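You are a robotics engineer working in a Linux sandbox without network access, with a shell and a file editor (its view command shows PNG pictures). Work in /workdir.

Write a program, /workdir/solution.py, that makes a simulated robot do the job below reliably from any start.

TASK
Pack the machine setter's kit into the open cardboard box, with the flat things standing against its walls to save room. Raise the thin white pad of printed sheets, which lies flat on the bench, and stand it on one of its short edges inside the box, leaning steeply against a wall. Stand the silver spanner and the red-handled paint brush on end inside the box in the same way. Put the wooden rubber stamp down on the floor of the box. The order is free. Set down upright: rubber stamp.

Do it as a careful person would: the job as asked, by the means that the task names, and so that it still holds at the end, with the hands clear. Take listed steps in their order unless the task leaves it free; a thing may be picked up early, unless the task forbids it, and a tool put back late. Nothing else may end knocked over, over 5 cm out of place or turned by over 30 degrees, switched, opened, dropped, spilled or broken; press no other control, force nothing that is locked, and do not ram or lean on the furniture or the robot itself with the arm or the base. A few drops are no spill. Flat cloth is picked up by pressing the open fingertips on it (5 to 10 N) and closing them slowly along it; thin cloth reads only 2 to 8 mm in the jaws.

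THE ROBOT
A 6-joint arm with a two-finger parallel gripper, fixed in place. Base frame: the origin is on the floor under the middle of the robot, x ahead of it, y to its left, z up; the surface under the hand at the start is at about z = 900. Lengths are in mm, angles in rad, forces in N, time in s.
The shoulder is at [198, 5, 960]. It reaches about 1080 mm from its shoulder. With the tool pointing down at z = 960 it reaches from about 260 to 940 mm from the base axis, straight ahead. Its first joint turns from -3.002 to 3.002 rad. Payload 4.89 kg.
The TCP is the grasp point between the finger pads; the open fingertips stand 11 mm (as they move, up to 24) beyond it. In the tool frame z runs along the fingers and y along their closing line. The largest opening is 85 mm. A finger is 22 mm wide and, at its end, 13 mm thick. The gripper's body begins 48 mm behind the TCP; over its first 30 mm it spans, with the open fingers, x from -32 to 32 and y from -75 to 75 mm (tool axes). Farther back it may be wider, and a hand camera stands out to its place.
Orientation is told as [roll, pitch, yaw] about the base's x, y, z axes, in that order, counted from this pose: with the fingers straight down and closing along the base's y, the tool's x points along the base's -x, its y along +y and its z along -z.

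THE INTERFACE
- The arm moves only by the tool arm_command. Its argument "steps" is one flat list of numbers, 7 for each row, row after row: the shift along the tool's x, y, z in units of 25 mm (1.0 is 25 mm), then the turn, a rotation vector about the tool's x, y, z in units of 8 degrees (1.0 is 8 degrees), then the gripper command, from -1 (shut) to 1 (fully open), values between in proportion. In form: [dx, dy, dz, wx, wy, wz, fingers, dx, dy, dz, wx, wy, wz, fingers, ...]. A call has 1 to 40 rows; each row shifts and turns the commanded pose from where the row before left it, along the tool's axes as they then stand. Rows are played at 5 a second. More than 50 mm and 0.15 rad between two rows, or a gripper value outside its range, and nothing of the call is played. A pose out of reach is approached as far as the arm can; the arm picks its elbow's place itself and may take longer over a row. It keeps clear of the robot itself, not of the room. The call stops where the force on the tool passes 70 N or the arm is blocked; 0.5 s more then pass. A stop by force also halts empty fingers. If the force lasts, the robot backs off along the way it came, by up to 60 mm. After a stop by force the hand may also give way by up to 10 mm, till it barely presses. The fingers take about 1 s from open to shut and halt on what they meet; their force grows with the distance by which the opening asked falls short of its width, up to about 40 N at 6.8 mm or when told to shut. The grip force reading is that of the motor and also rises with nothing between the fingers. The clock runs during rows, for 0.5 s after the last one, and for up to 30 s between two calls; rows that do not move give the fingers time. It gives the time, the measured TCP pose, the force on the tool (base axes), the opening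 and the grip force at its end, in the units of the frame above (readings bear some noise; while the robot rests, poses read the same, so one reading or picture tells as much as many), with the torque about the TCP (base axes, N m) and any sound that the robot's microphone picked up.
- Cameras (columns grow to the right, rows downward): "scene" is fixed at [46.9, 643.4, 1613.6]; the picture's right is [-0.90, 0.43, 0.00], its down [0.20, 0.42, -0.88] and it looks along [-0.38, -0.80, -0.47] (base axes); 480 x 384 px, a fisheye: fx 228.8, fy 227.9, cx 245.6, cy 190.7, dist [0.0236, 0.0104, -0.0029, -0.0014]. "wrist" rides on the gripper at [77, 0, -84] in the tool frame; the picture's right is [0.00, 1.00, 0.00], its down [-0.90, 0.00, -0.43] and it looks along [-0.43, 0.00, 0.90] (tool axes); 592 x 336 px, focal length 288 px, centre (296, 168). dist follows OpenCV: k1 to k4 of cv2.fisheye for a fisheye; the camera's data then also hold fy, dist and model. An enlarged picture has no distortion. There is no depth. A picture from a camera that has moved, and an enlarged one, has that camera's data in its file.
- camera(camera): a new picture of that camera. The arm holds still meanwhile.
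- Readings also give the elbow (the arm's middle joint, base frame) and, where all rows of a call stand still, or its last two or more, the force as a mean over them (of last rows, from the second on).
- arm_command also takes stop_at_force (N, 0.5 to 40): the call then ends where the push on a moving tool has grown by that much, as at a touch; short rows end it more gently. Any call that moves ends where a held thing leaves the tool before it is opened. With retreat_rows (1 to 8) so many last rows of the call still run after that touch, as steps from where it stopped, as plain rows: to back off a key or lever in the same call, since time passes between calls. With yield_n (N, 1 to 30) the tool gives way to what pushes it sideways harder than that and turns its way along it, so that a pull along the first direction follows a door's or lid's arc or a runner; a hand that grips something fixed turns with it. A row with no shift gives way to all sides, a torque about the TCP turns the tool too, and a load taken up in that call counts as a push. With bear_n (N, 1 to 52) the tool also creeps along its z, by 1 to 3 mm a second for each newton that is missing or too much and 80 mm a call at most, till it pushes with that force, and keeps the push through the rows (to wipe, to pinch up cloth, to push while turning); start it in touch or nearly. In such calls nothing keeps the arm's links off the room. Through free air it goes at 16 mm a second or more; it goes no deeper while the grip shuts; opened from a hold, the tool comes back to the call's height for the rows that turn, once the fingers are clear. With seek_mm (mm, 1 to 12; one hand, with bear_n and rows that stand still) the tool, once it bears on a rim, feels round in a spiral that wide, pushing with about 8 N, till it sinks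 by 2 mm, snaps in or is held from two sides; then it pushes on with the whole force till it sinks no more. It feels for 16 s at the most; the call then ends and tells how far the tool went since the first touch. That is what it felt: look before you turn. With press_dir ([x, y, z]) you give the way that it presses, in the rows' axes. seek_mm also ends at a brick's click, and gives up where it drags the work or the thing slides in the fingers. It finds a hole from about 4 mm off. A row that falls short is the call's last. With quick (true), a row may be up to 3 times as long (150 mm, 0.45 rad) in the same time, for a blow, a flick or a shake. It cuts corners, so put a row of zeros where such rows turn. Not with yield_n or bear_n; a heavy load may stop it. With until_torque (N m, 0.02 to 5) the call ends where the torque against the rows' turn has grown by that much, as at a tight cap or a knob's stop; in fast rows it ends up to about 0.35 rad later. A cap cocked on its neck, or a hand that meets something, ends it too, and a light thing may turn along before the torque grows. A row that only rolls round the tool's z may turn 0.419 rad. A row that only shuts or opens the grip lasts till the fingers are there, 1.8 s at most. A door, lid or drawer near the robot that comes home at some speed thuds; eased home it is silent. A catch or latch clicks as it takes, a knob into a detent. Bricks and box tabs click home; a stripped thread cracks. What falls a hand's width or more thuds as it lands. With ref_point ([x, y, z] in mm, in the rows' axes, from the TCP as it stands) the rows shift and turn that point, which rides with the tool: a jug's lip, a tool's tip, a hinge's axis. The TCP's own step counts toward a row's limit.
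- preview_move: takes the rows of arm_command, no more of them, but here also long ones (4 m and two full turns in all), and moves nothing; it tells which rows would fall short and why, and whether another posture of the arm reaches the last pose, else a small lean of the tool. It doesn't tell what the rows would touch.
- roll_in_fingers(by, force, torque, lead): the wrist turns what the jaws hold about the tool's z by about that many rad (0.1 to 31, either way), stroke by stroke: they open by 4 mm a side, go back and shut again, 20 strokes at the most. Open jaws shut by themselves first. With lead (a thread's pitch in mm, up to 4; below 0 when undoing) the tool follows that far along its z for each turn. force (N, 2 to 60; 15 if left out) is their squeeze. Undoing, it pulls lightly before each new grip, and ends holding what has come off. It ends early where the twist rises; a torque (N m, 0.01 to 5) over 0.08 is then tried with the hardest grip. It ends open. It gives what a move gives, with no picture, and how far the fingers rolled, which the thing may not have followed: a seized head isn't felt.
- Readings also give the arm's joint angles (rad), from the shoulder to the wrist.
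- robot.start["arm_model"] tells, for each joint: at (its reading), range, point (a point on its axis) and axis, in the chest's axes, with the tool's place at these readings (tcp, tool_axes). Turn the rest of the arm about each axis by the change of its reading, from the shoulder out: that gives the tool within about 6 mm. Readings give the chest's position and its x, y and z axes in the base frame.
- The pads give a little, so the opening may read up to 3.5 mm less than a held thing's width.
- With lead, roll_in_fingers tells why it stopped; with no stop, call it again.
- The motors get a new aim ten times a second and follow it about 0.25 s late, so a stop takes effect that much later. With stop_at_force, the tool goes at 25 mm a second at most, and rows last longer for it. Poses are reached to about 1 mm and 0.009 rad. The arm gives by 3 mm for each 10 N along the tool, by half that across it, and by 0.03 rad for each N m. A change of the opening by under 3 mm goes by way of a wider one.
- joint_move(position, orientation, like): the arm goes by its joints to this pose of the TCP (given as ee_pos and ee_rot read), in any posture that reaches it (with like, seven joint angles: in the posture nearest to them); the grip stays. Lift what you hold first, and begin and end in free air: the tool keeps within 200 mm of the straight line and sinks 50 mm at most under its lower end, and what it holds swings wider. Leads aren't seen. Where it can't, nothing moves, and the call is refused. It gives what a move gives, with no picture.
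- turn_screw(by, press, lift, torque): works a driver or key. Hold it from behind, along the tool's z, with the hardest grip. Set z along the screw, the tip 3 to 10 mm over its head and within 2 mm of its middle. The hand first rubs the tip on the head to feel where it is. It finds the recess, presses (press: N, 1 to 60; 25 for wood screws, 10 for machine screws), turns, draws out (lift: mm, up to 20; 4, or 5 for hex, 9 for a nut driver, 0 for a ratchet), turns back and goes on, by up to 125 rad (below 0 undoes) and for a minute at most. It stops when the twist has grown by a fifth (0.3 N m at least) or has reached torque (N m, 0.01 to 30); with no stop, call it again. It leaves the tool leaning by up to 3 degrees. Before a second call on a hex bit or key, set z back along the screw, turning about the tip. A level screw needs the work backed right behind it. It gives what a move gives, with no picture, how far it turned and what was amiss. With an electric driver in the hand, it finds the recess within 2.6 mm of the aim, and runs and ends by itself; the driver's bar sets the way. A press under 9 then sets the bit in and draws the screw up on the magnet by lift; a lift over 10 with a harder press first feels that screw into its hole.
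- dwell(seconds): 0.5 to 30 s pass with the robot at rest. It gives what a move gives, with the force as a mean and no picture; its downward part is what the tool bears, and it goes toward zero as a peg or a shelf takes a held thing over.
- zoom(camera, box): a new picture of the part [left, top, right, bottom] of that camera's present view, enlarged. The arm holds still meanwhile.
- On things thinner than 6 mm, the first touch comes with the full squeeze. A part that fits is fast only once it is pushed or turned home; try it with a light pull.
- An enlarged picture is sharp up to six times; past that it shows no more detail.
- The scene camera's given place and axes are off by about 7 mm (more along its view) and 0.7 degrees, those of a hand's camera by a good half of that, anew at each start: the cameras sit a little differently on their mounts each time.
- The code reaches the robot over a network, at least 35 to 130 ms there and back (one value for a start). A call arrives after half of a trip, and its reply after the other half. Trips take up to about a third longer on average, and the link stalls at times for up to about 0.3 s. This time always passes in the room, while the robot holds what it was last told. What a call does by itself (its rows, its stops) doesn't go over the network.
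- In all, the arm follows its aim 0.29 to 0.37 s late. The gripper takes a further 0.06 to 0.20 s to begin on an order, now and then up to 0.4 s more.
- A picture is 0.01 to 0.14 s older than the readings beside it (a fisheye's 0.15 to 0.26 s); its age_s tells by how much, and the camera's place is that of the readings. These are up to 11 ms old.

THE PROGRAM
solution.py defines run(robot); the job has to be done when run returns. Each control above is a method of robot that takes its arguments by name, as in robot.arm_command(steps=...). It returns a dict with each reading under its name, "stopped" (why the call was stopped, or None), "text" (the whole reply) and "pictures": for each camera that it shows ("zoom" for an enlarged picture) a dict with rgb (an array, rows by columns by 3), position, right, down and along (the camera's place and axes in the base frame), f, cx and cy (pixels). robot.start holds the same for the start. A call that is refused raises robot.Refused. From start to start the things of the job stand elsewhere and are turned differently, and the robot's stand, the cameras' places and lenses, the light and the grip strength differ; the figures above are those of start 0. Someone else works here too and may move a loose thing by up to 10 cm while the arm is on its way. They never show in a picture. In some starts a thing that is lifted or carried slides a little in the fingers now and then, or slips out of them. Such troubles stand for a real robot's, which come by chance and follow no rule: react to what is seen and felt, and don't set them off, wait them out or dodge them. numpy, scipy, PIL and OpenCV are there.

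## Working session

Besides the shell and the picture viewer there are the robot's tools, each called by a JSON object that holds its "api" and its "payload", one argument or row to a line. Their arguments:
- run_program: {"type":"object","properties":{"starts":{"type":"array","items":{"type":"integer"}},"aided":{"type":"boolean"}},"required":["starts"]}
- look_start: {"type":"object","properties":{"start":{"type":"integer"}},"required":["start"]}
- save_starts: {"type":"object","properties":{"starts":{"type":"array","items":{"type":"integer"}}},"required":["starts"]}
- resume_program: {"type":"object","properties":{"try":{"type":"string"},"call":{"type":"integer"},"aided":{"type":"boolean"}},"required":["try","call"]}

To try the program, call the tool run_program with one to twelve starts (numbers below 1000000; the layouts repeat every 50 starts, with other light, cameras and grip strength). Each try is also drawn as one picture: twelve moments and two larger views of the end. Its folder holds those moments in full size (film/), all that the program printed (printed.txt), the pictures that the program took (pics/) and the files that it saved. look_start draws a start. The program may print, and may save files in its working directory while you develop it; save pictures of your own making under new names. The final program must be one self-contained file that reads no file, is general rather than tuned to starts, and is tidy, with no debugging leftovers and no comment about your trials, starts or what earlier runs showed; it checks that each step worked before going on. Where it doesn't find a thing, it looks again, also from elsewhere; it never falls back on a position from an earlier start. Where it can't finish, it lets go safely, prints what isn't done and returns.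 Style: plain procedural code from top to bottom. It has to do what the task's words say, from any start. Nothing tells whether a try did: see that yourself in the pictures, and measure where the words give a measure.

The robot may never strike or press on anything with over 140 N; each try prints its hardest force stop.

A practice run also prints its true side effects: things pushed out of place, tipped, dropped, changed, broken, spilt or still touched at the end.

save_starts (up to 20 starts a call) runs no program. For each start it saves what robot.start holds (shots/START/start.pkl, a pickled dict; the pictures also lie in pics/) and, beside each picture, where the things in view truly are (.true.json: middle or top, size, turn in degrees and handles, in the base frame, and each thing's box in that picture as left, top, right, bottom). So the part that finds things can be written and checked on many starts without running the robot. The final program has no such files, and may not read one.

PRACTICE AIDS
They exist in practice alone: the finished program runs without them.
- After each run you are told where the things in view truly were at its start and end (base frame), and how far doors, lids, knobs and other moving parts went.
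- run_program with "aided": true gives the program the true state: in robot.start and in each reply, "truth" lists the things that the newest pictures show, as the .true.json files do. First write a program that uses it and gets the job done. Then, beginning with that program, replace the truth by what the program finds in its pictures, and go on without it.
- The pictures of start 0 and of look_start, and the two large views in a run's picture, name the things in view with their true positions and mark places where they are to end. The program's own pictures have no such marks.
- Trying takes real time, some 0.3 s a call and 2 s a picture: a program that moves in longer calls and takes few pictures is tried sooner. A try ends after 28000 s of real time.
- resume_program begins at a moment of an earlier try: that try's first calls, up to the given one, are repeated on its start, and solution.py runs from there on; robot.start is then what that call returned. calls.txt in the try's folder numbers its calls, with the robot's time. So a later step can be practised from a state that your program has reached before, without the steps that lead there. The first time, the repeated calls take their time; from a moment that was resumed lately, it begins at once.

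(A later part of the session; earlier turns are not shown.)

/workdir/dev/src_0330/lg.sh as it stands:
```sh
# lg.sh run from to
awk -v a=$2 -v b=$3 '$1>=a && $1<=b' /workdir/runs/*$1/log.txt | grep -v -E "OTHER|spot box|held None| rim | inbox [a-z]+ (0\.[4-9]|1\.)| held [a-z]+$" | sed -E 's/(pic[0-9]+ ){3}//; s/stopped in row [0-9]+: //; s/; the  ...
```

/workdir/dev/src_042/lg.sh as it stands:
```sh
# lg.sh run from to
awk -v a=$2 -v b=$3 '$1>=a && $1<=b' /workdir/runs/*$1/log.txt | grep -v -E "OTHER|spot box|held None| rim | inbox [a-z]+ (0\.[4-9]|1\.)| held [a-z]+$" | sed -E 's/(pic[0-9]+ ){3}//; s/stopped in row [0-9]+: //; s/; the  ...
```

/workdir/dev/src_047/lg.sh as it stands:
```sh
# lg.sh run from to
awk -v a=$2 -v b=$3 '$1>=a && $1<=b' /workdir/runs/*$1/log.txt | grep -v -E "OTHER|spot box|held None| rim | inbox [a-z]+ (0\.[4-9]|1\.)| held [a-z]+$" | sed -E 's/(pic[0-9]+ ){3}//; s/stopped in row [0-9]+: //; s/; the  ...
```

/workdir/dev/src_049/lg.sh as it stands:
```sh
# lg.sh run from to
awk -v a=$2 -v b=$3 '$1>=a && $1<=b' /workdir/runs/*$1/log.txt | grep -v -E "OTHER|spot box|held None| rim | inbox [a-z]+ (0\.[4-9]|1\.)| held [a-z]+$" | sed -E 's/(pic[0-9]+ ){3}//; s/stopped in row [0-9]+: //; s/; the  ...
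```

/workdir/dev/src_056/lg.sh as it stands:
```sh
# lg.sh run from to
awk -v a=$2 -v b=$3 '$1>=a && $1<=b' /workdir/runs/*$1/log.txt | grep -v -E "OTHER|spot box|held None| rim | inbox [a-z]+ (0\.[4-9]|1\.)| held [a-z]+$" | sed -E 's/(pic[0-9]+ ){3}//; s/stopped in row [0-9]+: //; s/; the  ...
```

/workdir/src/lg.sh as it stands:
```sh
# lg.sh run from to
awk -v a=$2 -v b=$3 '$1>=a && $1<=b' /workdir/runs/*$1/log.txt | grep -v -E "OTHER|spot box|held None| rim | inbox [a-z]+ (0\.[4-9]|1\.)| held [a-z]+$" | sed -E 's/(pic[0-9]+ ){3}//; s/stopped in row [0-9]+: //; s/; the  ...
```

{"api": "run_program", "payload": {
  "starts": [367,368,369,370,371,372,373,374,375,376,377,378],
  "aided": true
}}

```text
start 367: the program ran to its end; ended at 924 s after 310 calls; force stops 0; side effects: none; picture: runs/058_start367/film.png
truly, at the start (base frame, mm): pad of moulding recipe sheets middle [521.0, -28.0, 903.0], turned 133.0 degrees; open cardboard box middle [253.0, -406.0, 1000.0], turned -44.0 degrees; spanner middle [879.0, 231.0, 904.0], turned 77.0 degrees; paint brush middle [773.0, -104.0, 908.0], turned -27.0 degrees; rubber stamp middle [122.0, -957.0, 939.0], turned 141.0 degrees; carton top [253.0, -403.0, 906.0], turned -44.0 degrees; cup lid middle [163.0, -665.0, 1004.0], turned -130.0 degrees; plastic cup middle [163.0, -665.0, 953.0], turned -130.0 degrees
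truly, at the end (base frame, mm): pad of moulding recipe sheets middle [331.0, -479.0, 978.0], turned -44.0 degrees; open cardboard box middle [254.0, -407.0, 1000.0], turned -44.0 degrees; spanner middle [185.0, -327.0, 990.0], turned -45.0 degrees; paint brush middle [209.0, -459.0, 1013.0], turned 47.0 degrees; rubber stamp middle [122.0, -957.0, 939.0], turned 141.0 degrees; cup lid middle [163.0, -665.0, 1004.0], turned -130.0 degrees; plastic cup middle [92.0, -728.0, 953.0], turned -110.0 degrees; feed handwheel middle [295.0, -854.0, 1000.0], turned to -0.0 degrees (shut 0.0, open 360.0)
truly, parts that move: tester ram slides from 0 (shut) to 58 (open) mm: 0 at the start, 0 to 0 on the way, 0 at the end; kitchen scale tare button slides from 0 (shut) to 2 (open) mm: -0 at the start, -0 to -0 on the way, -0 at the end; green test key slides from 0 (shut) to 3 (open) mm: -0 at the start, -0 to -0 on the way, -0 at the end; yellow reset key slides from 0 (shut) to 3 (open) mm: -0 at the start, -0 to -0 on the way, -0 at the end; blue find part key slides from 0 (shut) to 3 (open) mm: -0 at the start, -0 to -0 on the way, -0 at the end; green belt on key slides from 0 (shut) to 3 (open) mm: -0 at the start, -0 to -0 on the way, -0 at the end; black forward key slides from 0 (shut) to 3 (open) mm: -0 at the start, -0 to -0 on the way, -0 at the end; red belt off key slides from 0 (shut) to 3 (open) mm: -0 at the start, -0 to -0 on the way, -0 at the end
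Not done: the stamp is not packed (the hand has no room to take the stamp).
 149.8 setback stamp the hand has no room to take the stamp call59
 421.9 setback spanner the spanner slipped out of the fingers call123
 457.5 setback spanner the spanner slipped out of the fingers call136
 728.0 setback stamp the hand has no room to take the stamp call243
 818.4 setback stamp the hand has no room to take the stamp call275
 904.9 setback stamp the hand has no room to take the stamp call309
3 packed

start 368: the program ran to its end; ended at 633 s after 204 calls; force stops 0; side effects: none; picture: runs/058_start368/film.png
truly, at the start (base frame, mm): pad of moulding recipe sheets middle [469.0, 267.0, 903.0], turned 1.0 degrees; open cardboard box middle [578.0, -161.0, 1000.0], turned 176.0 degrees; spanner middle [543.0, 731.0, 904.0], turned -173.0 degrees; paint brush middle [509.0, 547.0, 908.0], turned 21.0 degrees; rubber stamp middle [445.0, -497.0, 939.0], turned -86.0 degrees
truly, at the end (base frame, mm): pad of moulding recipe sheets middle [685.0, -150.0, 977.0], turned 176.0 degrees; open cardboard box middle [578.0, -161.0, 1000.0], turned 176.0 degrees; spanner middle [585.0, -89.0, 991.0], turned -95.0 degrees; paint brush middle [477.0, -158.0, 1014.0], turned -6.0 degrees; rubber stamp middle [579.0, -166.0, 945.0], turned 176.0 degrees; cup lid middle [710.0, -351.0, 1004.0], turned -85.0 degrees
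truly, parts that move: tester ram slides from 0 (shut) to 58 (open) mm: 0 at the start, 0 to 0 on the way, 0 at the end; kitchen scale tare button slides from 0 (shut) to 2 (open) mm: -0 at the start, -0 to -0 on the way, -0 at the end; green test key slides from 0 (shut) to 3 (open) mm: -0 at the start, -0 to -0 on the way, -0 at the end; feed handwheel turns from 0 (shut) to 360 (open) degrees: -0 at the start, -0 to -0 on the way, -0 at the end; red emergency stop button slides from 0 (shut) to 6 (open) mm: 0 at the start, 0 to 0 on the way, 0 at the end; red main switch turns from -90 (shut) to 0 (open) degrees: 0 at the start, 0 to 0 on the way, 0 at the end; black mode switch turns from 0 (shut) to 60 (open) degrees: 0 at the start, 0 to 0 on the way, 0 at the end; red belt off key slides from 0 (shut) to 3 (open) mm: -0 at the start, -0 to -0 on the way, -0 at the end
 112.8 setback stamp the stamp slipped out of the fingers call44
 230.3 setback brush the brush slipped out of the fingers call79
 392.4 setback pad the pad slipped out of the fingers call129
 483.2 setback pad the pad slipped out of the fingers call154
4 packed

start 369: the program ran to its end; ended at 922 s after 276 calls; force stops 0; side effects: none; picture: runs/058_start369/film.png
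truly, at the start (base frame, mm): pad of moulding recipe sheets middle [533.0, -180.0, 903.0], turned 174.0 degrees; open cardboard box middle [381.0, -468.0, 1000.0], turned -59.0 degrees; spanner middle [984.0, 153.0, 904.0], turned -97.0 degrees; paint brush middle [741.0, -11.0, 908.0], turned -20.0 degrees; rubber stamp middle [37.0, -684.0, 939.0], turned 43.0 degrees
truly, at the end (base frame, mm): pad of moulding recipe sheets middle [345.0, -364.0, 977.0], turned 121.0 degrees; open cardboard box middle [381.0, -468.0, 1000.0], turned -59.0 degrees; spanner middle [450.0, -431.0, 991.0], turned -146.0 degrees; paint brush middle [431.0, -552.0, 1013.0], turned 121.0 degrees; rubber stamp middle [383.0, -466.0, 945.0], turned 120.0 degrees; plastic cup middle [604.0, -363.0, 953.0], turned -150.0 degrees
truly, parts that move: tester ram slides from 0 (shut) to 58 (open) mm: 0 at the start, 0 to 0 on the way, 0 at the end; kitchen scale tare button slides from 0 (shut) to 2 (open) mm: -0 at the start, -0 to -0 on the way, -0 at the end; green test key slides from 0 (shut) to 3 (open) mm: -0 at the start, -0 to -0 on the way, -0 at the end; green belt on key slides from 0 (shut) to 3 (open) mm: -0 at the start, -0 to -0 on the way, -0 at the end; yellow reset key slides from 0 (shut) to 3 (open) mm: -0 at the start, -0 to -0 on the way, -0 at the end; feed handwheel turns from 0 (shut) to 360 (open) degrees: -0 at the start, -0 to -0 on the way, -0 at the end; red belt off key slides from 0 (shut) to 3 (open) mm: -0 at the start, -0 to -0 on the way, -0 at the end; red emergency stop button slides from 0 (shut) to 6 (open) mm: 0 at the start, 0 to 0 on the way, 0 at the end
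 123.2 setback stamp the stamp slipped out of the fingers call42
 170.3 setback stamp the stamp slipped out of the fingers call56
 244.4 setback stamp the stamp slipped out of the fingers call75
 560.8 setback pad the pad slipped out of the fingers call167
 644.3 setback pad the pad slipped out of the fingers call190
 809.6 setback spanner the spanner slipped out of the fingers call237
 851.5 setback spanner the spanner slipped out of the fingers call251
4 packed

start 370: the program ran to its end; ended at 527 s after 173 calls; force stops 0; side effects: none; picture: runs/058_start370/film.png
truly, at the start (base frame, mm): pad of moulding recipe sheets middle [602.0, -134.0, 903.0], turned -171.0 degrees; open cardboard box middle [408.0, -382.0, 1000.0], turned -39.0 degrees; spanner middle [1017.0, 166.0, 904.0], turned 86.0 degrees; paint brush middle [861.0, -62.0, 908.0], turned -163.0 degrees; rubber stamp middle [287.0, -617.0, 939.0], turned 46.0 degrees
truly, at the end (base frame, mm): pad of moulding recipe sheets middle [489.0, -443.0, 977.0], turned -39.0 degrees; open cardboard box middle [408.0, -382.0, 1000.0], turned -39.0 degrees; spanner middle [360.0, -435.0, 991.0], turned 52.0 degrees; paint brush middle [331.0, -316.0, 1013.0], turned -39.0 degrees; rubber stamp middle [414.0, -365.0, 945.0], turned -24.0 degrees; cup lid middle [387.0, -688.0, 1004.0], turned -130.0 degrees
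truly, parts that move: tester ram slides from 0 (shut) to 58 (open) mm: 0 at the start, 0 to 0 on the way, 0 at the end; green test key slides from 0 (shut) to 3 (open) mm: -0 at the start, -0 to -0 on the way, -0 at the end; black forward key slides from 0 (shut) to 3 (open) mm: -0 at the start, -0 to -0 on the way, -0 at the end; blue find part key slides from 0 (shut) to 3 (open) mm: -0 at the start, -0 to -0 on the way, -0 at the end; white back key slides from 0 (shut) to 3 (open) mm: -0 at the start, -0 to -0 on the way, -0 at the end; feed handwheel turns from 0 (shut) to 360 (open) degrees: -0 at the start, -0 to -0 on the way, -0 at the end; green belt on key slides from 0 (shut) to 3 (open) mm: -0 at the start, -0 to -0 on the way, -0 at the end; red belt off key slides from 0 (shut) to 3 (open) mm: -0 at the start, -0 to -0 on the way, -0 at the end
 210.2 setback brush the brush slipped out of the fingers call73
 387.1 setback pad the pad slipped out of the fingers call127
4 packed

start 371: the program ran to its end; ended at 530 s after 171 calls; force stops 0; side effects: none; picture: runs/058_start371/film.png
truly, at the start (base frame, mm): pad of moulding recipe sheets middle [582.0, -139.0, 903.0], turned 118.0 degrees; open cardboard box middle [451.0, -568.0, 1000.0], turned -42.0 degrees; spanner middle [874.0, -15.0, 904.0], turned -144.0 degrees; paint brush middle [751.0, -97.0, 908.0], turned -45.0 degrees; rubber stamp middle [105.0, -856.0, 939.0], turned -129.0 degrees
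truly, at the end (base frame, mm): pad of moulding recipe sheets middle [374.0, -489.0, 978.0], turned 138.0 degrees; open cardboard box middle [451.0, -567.0, 1000.0], turned -42.0 degrees; spanner middle [398.0, -618.0, 991.0], turned 49.0 degrees; paint brush middle [531.0, -625.0, 1013.0], turned 138.0 degrees; rubber stamp middle [457.0, -566.0, 945.0], turned -25.0 degrees; cup lid middle [295.0, -780.0, 1004.0], turned -130.0 degrees
truly, parts that move: tester ram slides from 0 (shut) to 58 (open) mm: 0 at the start, 0 to 0 on the way, 0 at the end; kitchen scale tare button slides from 0 (shut) to 2 (open) mm: -0 at the start, -0 to -0 on the way, -0 at the end; green test key slides from 0 (shut) to 3 (open) mm: -0 at the start, -0 to -0 on the way, -0 at the end; white back key slides from 0 (shut) to 3 (open) mm: -0 at the start, -0 to -0 on the way, -0 at the end; black forward key slides from 0 (shut) to 3 (open) mm: -0 at the start, -0 to -0 on the way, -0 at the end; feed handwheel turns from 0 (shut) to 360 (open) degrees: -0 at the start, -0 to -0 on the way, -0 at the end; red belt off key slides from 0 (shut) to 3 (open) mm: -0 at the start, -0 to -0 on the way, -0 at the end; green belt on key slides from 0 (shut) to 3 (open) mm: -0 at the start, -0 to -0 on the way, -0 at the end
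4 packed

start 372: the program ran to its end; ended at 422 s after 125 calls; force stops 0; side effects: none; picture: runs/058_start372/film.png
truly, at the start (base frame, mm): pad of moulding recipe sheets middle [555.0, -49.0, 903.0], turned -1.0 degrees; open cardboard box middle [328.0, -353.0, 1000.0], turned 148.0 degrees; spanner middle [832.0, 173.0, 904.0], turned -30.0 degrees; paint brush middle [662.0, 68.0, 908.0], turned -56.0 degrees; rubber stamp middle [77.0, -556.0, 939.0], turned -46.0 degrees
truly, at the end (base frame, mm): pad of moulding recipe sheets middle [422.0, -414.0, 978.0], turned 148.0 degrees; open cardboard box middle [330.0, -354.0, 1000.0], turned 148.0 degrees; spanner middle [289.0, -420.0, 991.0], turned 55.0 degrees; paint brush middle [247.0, -303.0, 1013.0], turned -31.0 degrees; rubber stamp middle [331.0, -355.0, 945.0], turned 149.0 degrees
truly, parts that move: tester ram slides from 0 (shut) to 58 (open) mm: 0 at the start, 0 to 0 on the way, 0 at the end; kitchen scale tare button slides from 0 (shut) to 2 (open) mm: -0 at the start, -0 to -0 on the way, -0 at the end; blue air valve turns from 0 (shut) to 90 (open) degrees: 0 at the start, 0 to 0 on the way, 0 at the end; green test key slides from 0 (shut) to 3 (open) mm: -0 at the start, -0 to -0 on the way, -0 at the end; green belt on key slides from 0 (shut) to 3 (open) mm: -0 at the start, -0 to -0 on the way, -0 at the end; yellow reset key slides from 0 (shut) to 3 (open) mm: -0 at the start, -0 to -0 on the way, -0 at the end; red belt off key slides from 0 (shut) to 3 (open) mm: -0 at the start, -0 to -0 on the way, -0 at the end; blue find part key slides from 0 (shut) to 3 (open) mm: -0 at the start, -0 to -0 on the way, -0 at the end
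4 packed

start 373: the program ran to its end; ended at 535 s after 190 calls; force stops 0; side effects: none; picture: runs/058_start373/film.png
truly, at the start (base frame, mm): pad of moulding recipe sheets middle [426.0, 265.0, 903.0], turned 98.0 degrees; open cardboard box middle [508.0, -14.0, 1000.0], turned -21.0 degrees; spanner middle [400.0, 902.0, 904.0], turned 112.0 degrees; paint brush middle [560.0, 394.0, 908.0], turned 83.0 degrees; rubber stamp middle [420.0, -569.0, 939.0], turned -138.0 degrees; carton top [507.0, -11.0, 906.0], turned -21.0 degrees
truly, at the end (base frame, mm): pad of moulding recipe sheets middle [407.0, 28.0, 978.0], turned 159.0 degrees; open cardboard box middle [508.0, -15.0, 1000.0], turned -21.0 degrees; spanner middle [478.0, -83.0, 991.0], turned 67.0 degrees; paint brush middle [568.0, 37.0, 1012.0], turned -109.0 degrees; rubber stamp middle [508.0, -12.0, 945.0], turned 154.0 degrees; cup lid middle [622.0, -255.0, 1004.0], turned -85.0 degrees; plastic cup middle [622.0, -255.0, 953.0], turned -85.0 degrees
truly, parts that move: blue find part key slides from 0 (shut) to 3 (open) mm: -0 at the start, -0 to -0 on the way, -0 at the end; black forward key slides from 0 (shut) to 3 (open) mm: -0 at the start, -0 to -0 on the way, -0 at the end; yellow reset key slides from 0 (shut) to 3 (open) mm: -0 at the start, -0 to -0 on the way, -0 at the end; green belt on key slides from 0 (shut) to 3 (open) mm: -0 at the start, -0 to -0 on the way, -0 at the end; tester ram slides from 0 (shut) to 58 (open) mm: 0 at the start, 0 to 0 on the way, 0 at the end; kitchen scale tare button slides from 0 (shut) to 2 (open) mm: -0 at the start, -0 to -0 on the way, -0 at the end; green test key slides from 0 (shut) to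 3 (open) mm: -0 at the start, -0 to -0 on the way, -0 at the end; blue air valve turns from 0 (shut) to 90 (open) degrees: 0 at the start, 0 to 0 on the way, 0 at the end
 182.8 setback brush the brush slipped out of the fingers call71
 246.0 setback brush the brush slipped out of the fingers call98
 270.8 setback brush the brush slipped out of the fingers call109
4 packed

start 374: the program ran to its end; ended at 471 s after 151 calls; force stops 0; side effects: none; picture: runs/058_start374/film.png
truly, at the start (base frame, mm): pad of moulding recipe sheets middle [501.0, -34.0, 903.0], turned 51.0 degrees; open cardboard box middle [340.0, -411.0, 1000.0], turned -138.0 degrees; spanner middle [886.0, 176.0, 904.0], turned 23.0 degrees; paint brush middle [841.0, -49.0, 908.0], turned 54.0 degrees; carton top [343.0, -412.0, 906.0], turned -138.0 degrees
truly, at the end (base frame, mm): pad of moulding recipe sheets middle [424.0, -339.0, 978.0], turned 42.0 degrees; open cardboard box middle [341.0, -410.0, 1000.0], turned -138.0 degrees; spanner middle [392.0, -468.0, 991.0], turned 131.0 degrees; paint brush middle [273.0, -475.0, 1012.0], turned 43.0 degrees; rubber stamp middle [345.0, -412.0, 945.0], turned -135.0 degrees; cup lid middle [264.0, -670.0, 1004.0], turned -130.0 degrees; yellow reset key middle [564.0, -585.0, 952.0], slid to -0.0 (shut 0.0, open 3.0); green belt on key middle [504.0, -645.0, 952.0], slid to -0.0 (shut 0.0, open 3.0); blue find part key middle [599.0, -549.0, 952.0], slid to -0.0 (shut 0.0, open 3.0); red belt off key middle [468.0, -680.0, 952.0], slid to -0.0 (shut 0.0, open 3.0)
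truly, parts that move: tester ram slides from 0 (shut) to 58 (open) mm: 0 at the start, 0 to 0 on the way, 0 at the end; kitchen scale tare button slides from 0 (shut) to 2 (open) mm: -0 at the start, -0 to -0 on the way, -0 at the end; blue air valve turns from 0 (shut) to 90 (open) degrees: 0 at the start, 0 to 0 on the way, 0 at the end; green test key slides from 0 (shut) to 3 (open) mm: -0 at the start, -0 to -0 on the way, -0 at the end; blue find part key slides from 0 (shut) to 3 (open) mm: -0 at the start, -0 to -0 on the way, -0 at the end; feed handwheel turns from 0 (shut) to 360 (open) degrees: -0 at the start, -0 to -0 on the way, -0 at the end; green belt on key slides from 0 (shut) to 3 (open) mm: -0 at the start, -0 to -0 on the way, -0 at the end; red belt off key slides from 0 (shut) to 3 (open) mm: -0 at the start, -0 to -0 on the way, -0 at the end
4 packed

start 375: the program ran to its end; ended at 640 s after 202 calls; force stops 0; side effects: none; picture: runs/058_start375/film.png
truly, at the start (base frame, mm): pad of moulding recipe sheets middle [451.0, 379.0, 903.0], turned 129.0 degrees; open cardboard box middle [570.0, -68.0, 1000.0], turned 83.0 degrees; spanner middle [504.0, 813.0, 904.0], turned -98.0 degrees; paint brush middle [640.0, 486.0, 908.0], turned 114.0 degrees; cup lid middle [657.0, -305.0, 1004.0], turned -85.0 degrees
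truly, at the end (base frame, mm): pad of moulding recipe sheets middle [579.0, 36.0, 978.0], turned 83.0 degrees; open cardboard box middle [570.0, -68.0, 1000.0], turned 83.0 degrees; spanner middle [642.0, -81.0, 991.0], turned 175.0 degrees; paint brush middle [557.0, -168.0, 1013.0], turned 82.0 degrees; rubber stamp middle [571.0, -72.0, 945.0], turned 83.0 degrees
truly, parts that move: tester ram slides from 0 (shut) to 58 (open) mm: 0 at the start, 0 to 0 on the way, 0 at the end; kitchen scale tare button slides from 0 (shut) to 2 (open) mm: -0 at the start, -0 to -0 on the way, -0 at the end; green test key slides from 0 (shut) to 3 (open) mm: -0 at the start, -0 to -0 on the way, -0 at the end; black forward key slides from 0 (shut) to 3 (open) mm: -0 at the start, -0 to -0 on the way, -0 at the end; green belt on key slides from 0 (shut) to 3 (open) mm: -0 at the start, -0 to -0 on the way, -0 at the end; feed handwheel turns from 0 (shut) to 360 (open) degrees: -0 at the start, -0 to -0 on the way, -0 at the end; red emergency stop button slides from 0 (shut) to 6 (open) mm: 0 at the start, 0 to 0 on the way, 0 at the end; red main switch turns from -90 (shut) to 0 (open) degrees: 0 at the start, 0 to 0 on the way, 0 at the end
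 183.4 setback stamp the stamp did not come to stand on the floor of the box call58
4 packed

start 376: the program ran to its end; ended at 907 s after 304 calls; force stops 0; side effects: none; picture: runs/058_start376/film.png
truly, at the start (base frame, mm): pad of moulding recipe sheets middle [578.0, -169.0, 903.0], turned -12.0 degrees; open cardboard box middle [332.0, -481.0, 1000.0], turned -48.0 degrees; spanner middle [1001.0, 166.0, 904.0], turned 83.0 degrees; paint brush middle [836.0, 20.0, 908.0], turned -152.0 degrees; rubber stamp middle [180.0, -928.0, 939.0], turned -34.0 degrees; carton top [333.0, -477.0, 906.0], turned -48.0 degrees
truly, at the end (base frame, mm): pad of moulding recipe sheets middle [414.0, -548.0, 978.0], turned 132.0 degrees; open cardboard box middle [332.0, -482.0, 1000.0], turned -48.0 degrees; spanner middle [277.0, -530.0, 991.0], turned 43.0 degrees; paint brush middle [264.0, -405.0, 1013.0], turned -52.0 degrees; rubber stamp middle [335.0, -477.0, 945.0], turned 133.0 degrees; carton top [333.0, -478.0, 906.0], turned -48.0 degrees
truly, parts that move: tester ram slides from 0 (shut) to 58 (open) mm: 0 at the start, 0 to 0 on the way, 0 at the end; kitchen scale tare button slides from 0 (shut) to 2 (open) mm: -0 at the start, -0 to -0 on the way, -0 at the end; green test key slides from 0 (shut) to 3 (open) mm: -0 at the start, -0 to -0 on the way, -0 at the end; white back key slides from 0 (shut) to 3 (open) mm: -0 at the start, -0 to -0 on the way, -0 at the end; black forward key slides from 0 (shut) to 3 (open) mm: -0 at the start, -0 to -0 on the way, -0 at the end; yellow reset key slides from 0 (shut) to 3 (open) mm: -0 at the start, -0 to -0 on the way, -0 at the end; green belt on key slides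 from 0 (shut) to 3 (open) mm: -0 at the start, -0 to -0 on the way, -0 at the end; feed handwheel turns from 0 (shut) to 360 (open) degrees: -0 at the start, -0 to -0 on the way, -0 at the end
 428.6 setback pad the pad slipped out of the fingers call142
 627.4 setback spanner the spanner slipped out of the fingers call210
 797.5 setback spanner the spanner slipped out of the fingers call265
 830.5 setback spanner the spanner slipped out of the fingers call277
4 packed

start 377: the program ran to its end; ended at 610 s after 192 calls; force stops 0; side effects: none; picture: runs/058_start377/film.png
truly, at the start (base frame, mm): pad of moulding recipe sheets middle [510.0, -76.0, 903.0], turned 32.0 degrees; open cardboard box middle [393.0, -376.0, 1000.0], turned -48.0 degrees; spanner middle [993.0, 286.0, 904.0], turned 172.0 degrees; paint brush middle [788.0, 103.0, 908.0], turned 67.0 degrees; rubber stamp middle [276.0, -680.0, 939.0], turned 99.0 degrees; carton top [394.0, -373.0, 906.0], turned -48.0 degrees
truly, at the end (base frame, mm): pad of moulding recipe sheets middle [467.0, -453.0, 978.0], turned 132.0 degrees; open cardboard box middle [394.0, -377.0, 1000.0], turned -48.0 degrees; spanner middle [339.0, -424.0, 991.0], turned 43.0 degrees; paint brush middle [328.0, -298.0, 1013.0], turned -47.0 degrees; rubber stamp middle [391.0, -375.0, 945.0], turned 132.0 degrees; plastic cup middle [583.0, -272.0, 953.0], turned -150.0 degrees
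truly, parts that move: tester ram slides from 0 (shut) to 58 (open) mm: 0 at the start, 0 to 0 on the way, 0 at the end; kitchen scale tare button slides from 0 (shut) to 2 (open) mm: -0 at the start, -0 to -0 on the way, -0 at the end; green test key slides from 0 (shut) to 3 (open) mm: -0 at the start, -0 to -0 on the way, -0 at the end; blue air valve turns from 0 (shut) to 90 (open) degrees: 0 at the start, 0 to 0 on the way, 0 at the end; feed handwheel turns from 0 (shut) to 360 (open) degrees: -0 at the start, -0 to -0 on the way, -0 at the end; red belt off key slides from 0 (shut) to 3 (open) mm: -0 at the start, -0 to -0 on the way, -0 at the end; green belt on key slides from 0 (shut) to 3 (open) mm: -0 at the start, -0 to -0 on the way, -0 at the end; yellow reset key slides from 0 (shut) to 3 (open) mm: -0 at the start, -0 to -0 on the way, -0 at the end
 403.8 setback spanner the spanner slipped out of the fingers call128
 439.3 setback spanner the spanner slipped out of the fingers call140
 478.4 setback spanner the spanner slipped out of the fingers call152
4 packed

start 378: the program ran to its end; ended at 1116 s after 403 calls; force stops 0; side effects: grease brush on the floor; picture: runs/058_start378/film.png
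truly, at the start (base frame, mm): pad of moulding recipe sheets middle [583.0, -88.0, 903.0], turned -135.0 degrees; open cardboard box middle [385.0, -389.0, 1000.0], turned -45.0 degrees; spanner middle [947.0, 206.0, 904.0], turned 128.0 degrees; paint brush middle [737.0, -120.0, 908.0], turned -129.0 degrees; rubber stamp middle [201.0, -966.0, 939.0], turned -23.0 degrees; carton top [385.0, -385.0, 906.0], turned -45.0 degrees
truly, at the end (base frame, mm): pad of moulding recipe sheets middle [465.0, -464.0, 978.0], turned -45.0 degrees; open cardboard box middle [387.0, -392.0, 1000.0], turned -45.0 degrees; spanner middle [314.0, -313.0, 991.0], turned -43.0 degrees; paint brush middle [313.0, 0.0, 8.0], turned 111.0 degrees; rubber stamp middle [386.0, -391.0, 945.0], turned 139.0 degrees; plastic cup middle [658.0, -346.0, 953.0], turned -150.0 degrees
truly, parts that move: tester ram slides from 0 (shut) to 58 (open) mm: 0 at the start, 0 to 0 on the way, 0 at the end; green test key slides from 0 (shut) to 3 (open) mm: -0 at the start, -0 to -0 on the way, -0 at the end; feed handwheel turns from 0 (shut) to 360 (open) degrees: -0 at the start, -0 to -0 on the way, -0 at the end; red belt off key slides from 0 (shut) to 3 (open) mm: -0 at the start, -0 to -0 on the way, -0 at the end; red emergency stop button slides from 0 (shut) to 6 (open) mm: 0 at the start, 0 to 0 on the way, 0 at the end; green belt on key slides from 0 (shut) to 3 (open) mm: -0 at the start, -0 to -0 on the way, -0 at the end; right cabinet door turns from 0 (shut) to 110 (open) degrees: 0 at the start, 0 to 0 on the way, 0 at the end; top drawer slides from 0 (shut) to 360 (open) mm: 0 at the start, 0 to 0 on the way, 0 at the end
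Not done: the brush is not packed (the brush was not found).
 141.7 setback stamp the stamp slipped out of the fingers call42
 279.6 setback stamp the stamp slipped out of the fingers call89
 420.1 setback brush the brush slipped out of the fingers call131
 540.5 setback brush the brush was not found call182
 665.0 setback brush the brush was not found call233
 792.5 setback brush the brush was not found call284
 900.2 setback brush the brush was not found call335
3 packed
```

```bash
cd /workdir/src; grep -E "stamp" ../runs/058_start367/log.txt | cut -c1-130 | head -12; echo; grep -A6 -E "held brush" ../runs/058_start378/log.txt | cut -c1-210 | head -12; echo; sh lg.sh 058_start375 95 190 140 | head -24
```

```text
  53.4 spot stamp 0.88 [122.3 -958.2 939.0 y-39.7] err [-0.9  0.7] -0.7 tilt 0 pic14
  87.3 move stamp None call32
 149.8 spot stamp 0.88 [122.0 -958.4 939.0 y-38.9] err [-0.9  1. ] 0.1 tilt 0 pic28
 149.8 setback stamp the hand has no room to take the stamp call59
 655.6 spot stamp 0.90 [121.5 -957.7 939.0 y138.0] err [-0.1  0.9] -3.0 tilt 0 pic70
 655.6 move stamp None call212
 728.0 spot stamp 0.88 [122.1 -958.3 939.0 y-40.8] err [-0.9  0.9] -1.8 tilt 0 pic85
 728.0 setback stamp the hand has no room to take the stamp call243
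 755.3 spot stamp 0.91 [121.7 -957.4 939.0 y139.9] err [0.  0.5] -1.1 tilt 0 pic86
 755.3 move stamp None call246
 818.4 spot stamp 0.88 [121.8 -958.0 939.0 y-40.3] err [-0.5  0.9] -1.3 tilt 0 pic100
 818.4 setback stamp the hand has no room to take the stamp call275

 395.7 held brush
 398.9 grip 0.83 [ 0.  -1.5  3.4 -0.4] 6.38 pic42 inhand [46.9  3.3 65.1] model [45.6  2.9 64.1] tilt 0 model 1
 420.1 call131 STOP stopped in row 39: the held thing left the tool; the commanded pose is now the measured one [] rows 40 p [400.5, -387.9, 1283.1] w 0.0 held brush since 24.4
 420.1 call131 SLIP brush [46.2  3.3 65.9] -> [ 127.2   25.4 1311.6] w 0.0 tilt 93 since 24.4 z 1283.1
 420.1 setback brush the brush slipped out of the fingers call131
 429.4 MOVED brush [ 736. -119.  975.] -134.00 -> [313.   0.   8.] 111.00 tilt 0 pic43
 429.4 spot box 0.98 [385.1 -387.0 1100.0 y135.0] err [ 1.5 -1.4] -0.0 tilt None pic43
 429.4 inbox stamp 0.68 [382.9 -387.9 945.0 y-41.2] err [0.9 0.7] -0.2 tilt 0 my 0 dz 0 pic43
 440.3 deep brush 0.25 [286.6 -434.6 1016.1 y-127.3] pic44 pic45 pic46 pic47 err [-396.3  180.4] 121.7 tilt 0 my 89 dz 1008 pic47

 100 shut 30.80 32.00
 125 over pic18 inhand [-9.1 -0.3 19.1] model [-9.4 -1.2 19.4] tilt 0 model 0 call44
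 142 over pic20 inhand [-8.9 -0.5 19.6] model [-9.4 -1.2 19.4] tilt 0 model 0 call48
 159 over pic22 inhand [-9.3 -0.2 19.8] model [-9.4 -1.2 19.4] tilt 0 model 0 call52
 176 over pic24 inhand [-9.3 0.3 20. ] model [-9.4 -1.2 19.4] tilt 0 model 0 call56
 183 setback stamp the stamp did not come to stand on the floor of the box call58
```

```bash
cd /workdir/src; ls; wc -l a_head.py b_pics.py c_find.py c_grip.py c_hbox.py d_1know.py d_2plan.py d_3act.py; cat t58.py; cat dv.py
```

```text
a_head.py
b_pics.py
c_find.py
c_grip.py
c_hbox.py
core.py
d_1know.py
d_2plan.py
d_3act.py
dv.py
ed.py
ends.py
fin.py
lg.sh
lib.py
mk.sh
prep.py
prep2.py
prep3.py
q.py
q2.py
res.sh
st.py
syn.txt
t.py
t10.py
t11.py
t12.py
t13.py
t14.py
t15.py
t16.py
t17.py
t18.py
t19.py
t20.py
t21.py
t22.py
t23.py
t24.py
t25.py
t26.py
t27.py
t28.py
t29.py
t3.py
t30.py
t31.py
t32.py
t33.py
t34.py
t35.py
t36.py
t37.py
t38.py
t39.py
t4.py
t40.py
t41.py
t42.py
t43.py
t44.py
t45.py
t46.py
t47.py
t48.py
t49.py
t5.py
t50.py
t51.py
t52.py
t53.py
t54.py
t55.py
t56.py
t57.py
t58.py
t59.py
t6.py
t60.py
t61.py
t62.py
t63.py
t64.py
t65.py
t66.py
t7.py
t8.py
t9.py
v1.py
v10.py
v11.py
v12.py
v13.py
v14.py
v15.py
v2.py
v3.py
v4.py
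v5.py
v6.py
v7.py
v8.py
v9.py
x_corner.py
x_data.py
x_dev.py
x_drift.py
x_drop.py
x_drop0.py
x_drop2.py
x_hand.py
x_mast.py
x_prev.py
x_probe.py
x_probe2.py
x_probe3.py
x_res.py
x_res2.py
x_survey.py
   561 a_head.py
   226 b_pics.py
   260 c_find.py
   161 c_grip.py
   100 c_hbox.py
   283 d_1know.py
   586 d_2plan.py
   363 d_3act.py
  2540 total
from dv import *
from lib import *
state('055_start356',362)
T=job.things['stamp']; print(T.round(2), within(job.bench,T[:3,3]).round(), within(job.box,T[:3,3]).round(), job.bench_ends, job.bench.round(2), job.box.round(2))
import collections
c=collections.Counter()
for cost,kind,grasp in list(grasps('stamp',False))+list(steep_grasps('stamp',T)):
    gap=open_for('stamp',grasp); tool=T@grasp
    if lowest_tip(tool,gap)<901: c['low']+=1; continue
    if kind is None and not clear_of_thing('stamp',grasp,gap): c['thing']+=1; continue
    w=why(joints_for(line(approach(T,grasp))),gap,'stamp',None,True)
    c[w.split()[0]]+=1
    if 'total' in w and float(w.split()[-1])>-12: print(round(cost),kind,w)
print(c)
import sys,pickle,time
sys.path.insert(0,'/workdir/src')
import numpy as np, cv2
NAMES={"pad of moulding recipe sheets":"pad","open cardboard box":"box","carton":"floor","spanner":"spanner","paint brush":"brush","rubber stamp":"stamp"}
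def load(n,job):
    d=pickle.load(open(f'/workdir/data/cal{n}.pkl','rb'))
    job.__dict__.update(camera_fix=d['fix'],calibrated=True,things={},bench=d['bench'],bench_ends=d['ends'],width=0,held=None)
    import lib; lib.balance_white(d['views'])
    tr={}
    for v in d['views']:
        for t in v.truth or []:
            if t['name'] in NAMES: tr[NAMES[t['name']]]=t
    return d['views'],d['pts'],tr
def why(Q,gap,name=None,grip=None,touching=False):
    import lib as L
    if Q is None: return 'unreachable'
    poses,corners=L.arm_frames(Q); links,lr=L.link_balls(corners)
    hand,tips=L.hand_balls(gap),L.finger_balls(gap)
    if grip is not None: tips=np.vstack([tips,L.moved_balls(grip,L.thing_balls(name))])
    balls=np.vstack([tips,hand]); points=np.concatenate([L.placed(poses,balls[:,:3]),links],1)
    radii=np.concatenate([balls[:,3],lr]); out=[]
    for k,f in (('bench',L.from_bench(points)),('box',L.from_box(points)),('mast',L.from_mast(points)),('other',L.from_others(points,name))):
        f=f-radii
        if touching and k in('bench','box'): f[:,:len(tips)]=np.inf
        i,j=np.unravel_index(f.argmin(),f.shape)
        out.append((f[i,j],f"{k} {f[i,j]:.0f} row {i}/{len(Q)} {balls[j].round() if j<len(balls) else 'link%d'%(j-len(balls))} at {L.within(L.job.bench,points[i,j]).round()}"))
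    return min(out)[1]+f' total {L.room_at(Q,gap,name,grip,touching).min():.0f}'
def state(r,n):
    import lib as L, glob
    f=sorted(glob.glob(f'/workdir/runs/*{r}/state{n}.pkl'))[-1]; L.job.__dict__.update(pickle.load(open(f,'rb'))); L.job.packed=set(L.job.packed); L.job.__dict__.setdefault('failed',[]); L.job.fits={}; L.job.__dict__.setdefault('pad_place',None)
def setup(n):
    import lib as L; job=L.job
    views,pts,tr=load(n,job)
    t=tr.get('floor') or tr['box']; c=t.get('centre',t.get('top')); job.box=L.flat_pose(c[0],c[1],900,np.radians(t['yaw']))
    job.things={k:L.flat_pose(*tr[k]['centre'],np.radians(tr[k]['yaw'])) for k in L.SIZE}; job.packed=set(); job.failed=[]; job.pad_place=None; job.lost=set(); job.fits={}
    points=pts[(pts[:,2]>910)&L.on_bench(pts,-12)]; job.points=points[L.cKDTree(points).query(points,14)[0][:,-1]<9]
    job.points=job.points[(L.from_box(job.points)>25)&(np.abs(L.within(job.box,job.points)[:,:2])>L.BOX_HALF).any(1)]
    L.map_clutter()
    return views,tr
def dump(r):
    import glob
    f=sorted(glob.glob(f'/workdir/runs/{r}/dump.pkl')+glob.glob(f'/workdir/runs/*_start{r}/dump.pkl'))[-1]
    d=pickle.load(open(f,'rb'))
    for v in d['views']:
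        if v.rgb.ndim<3: v.rgb=cv2.imdecode(v.rgb,1); v.free=cv2.imdecode(v.free,0)
    return d
```

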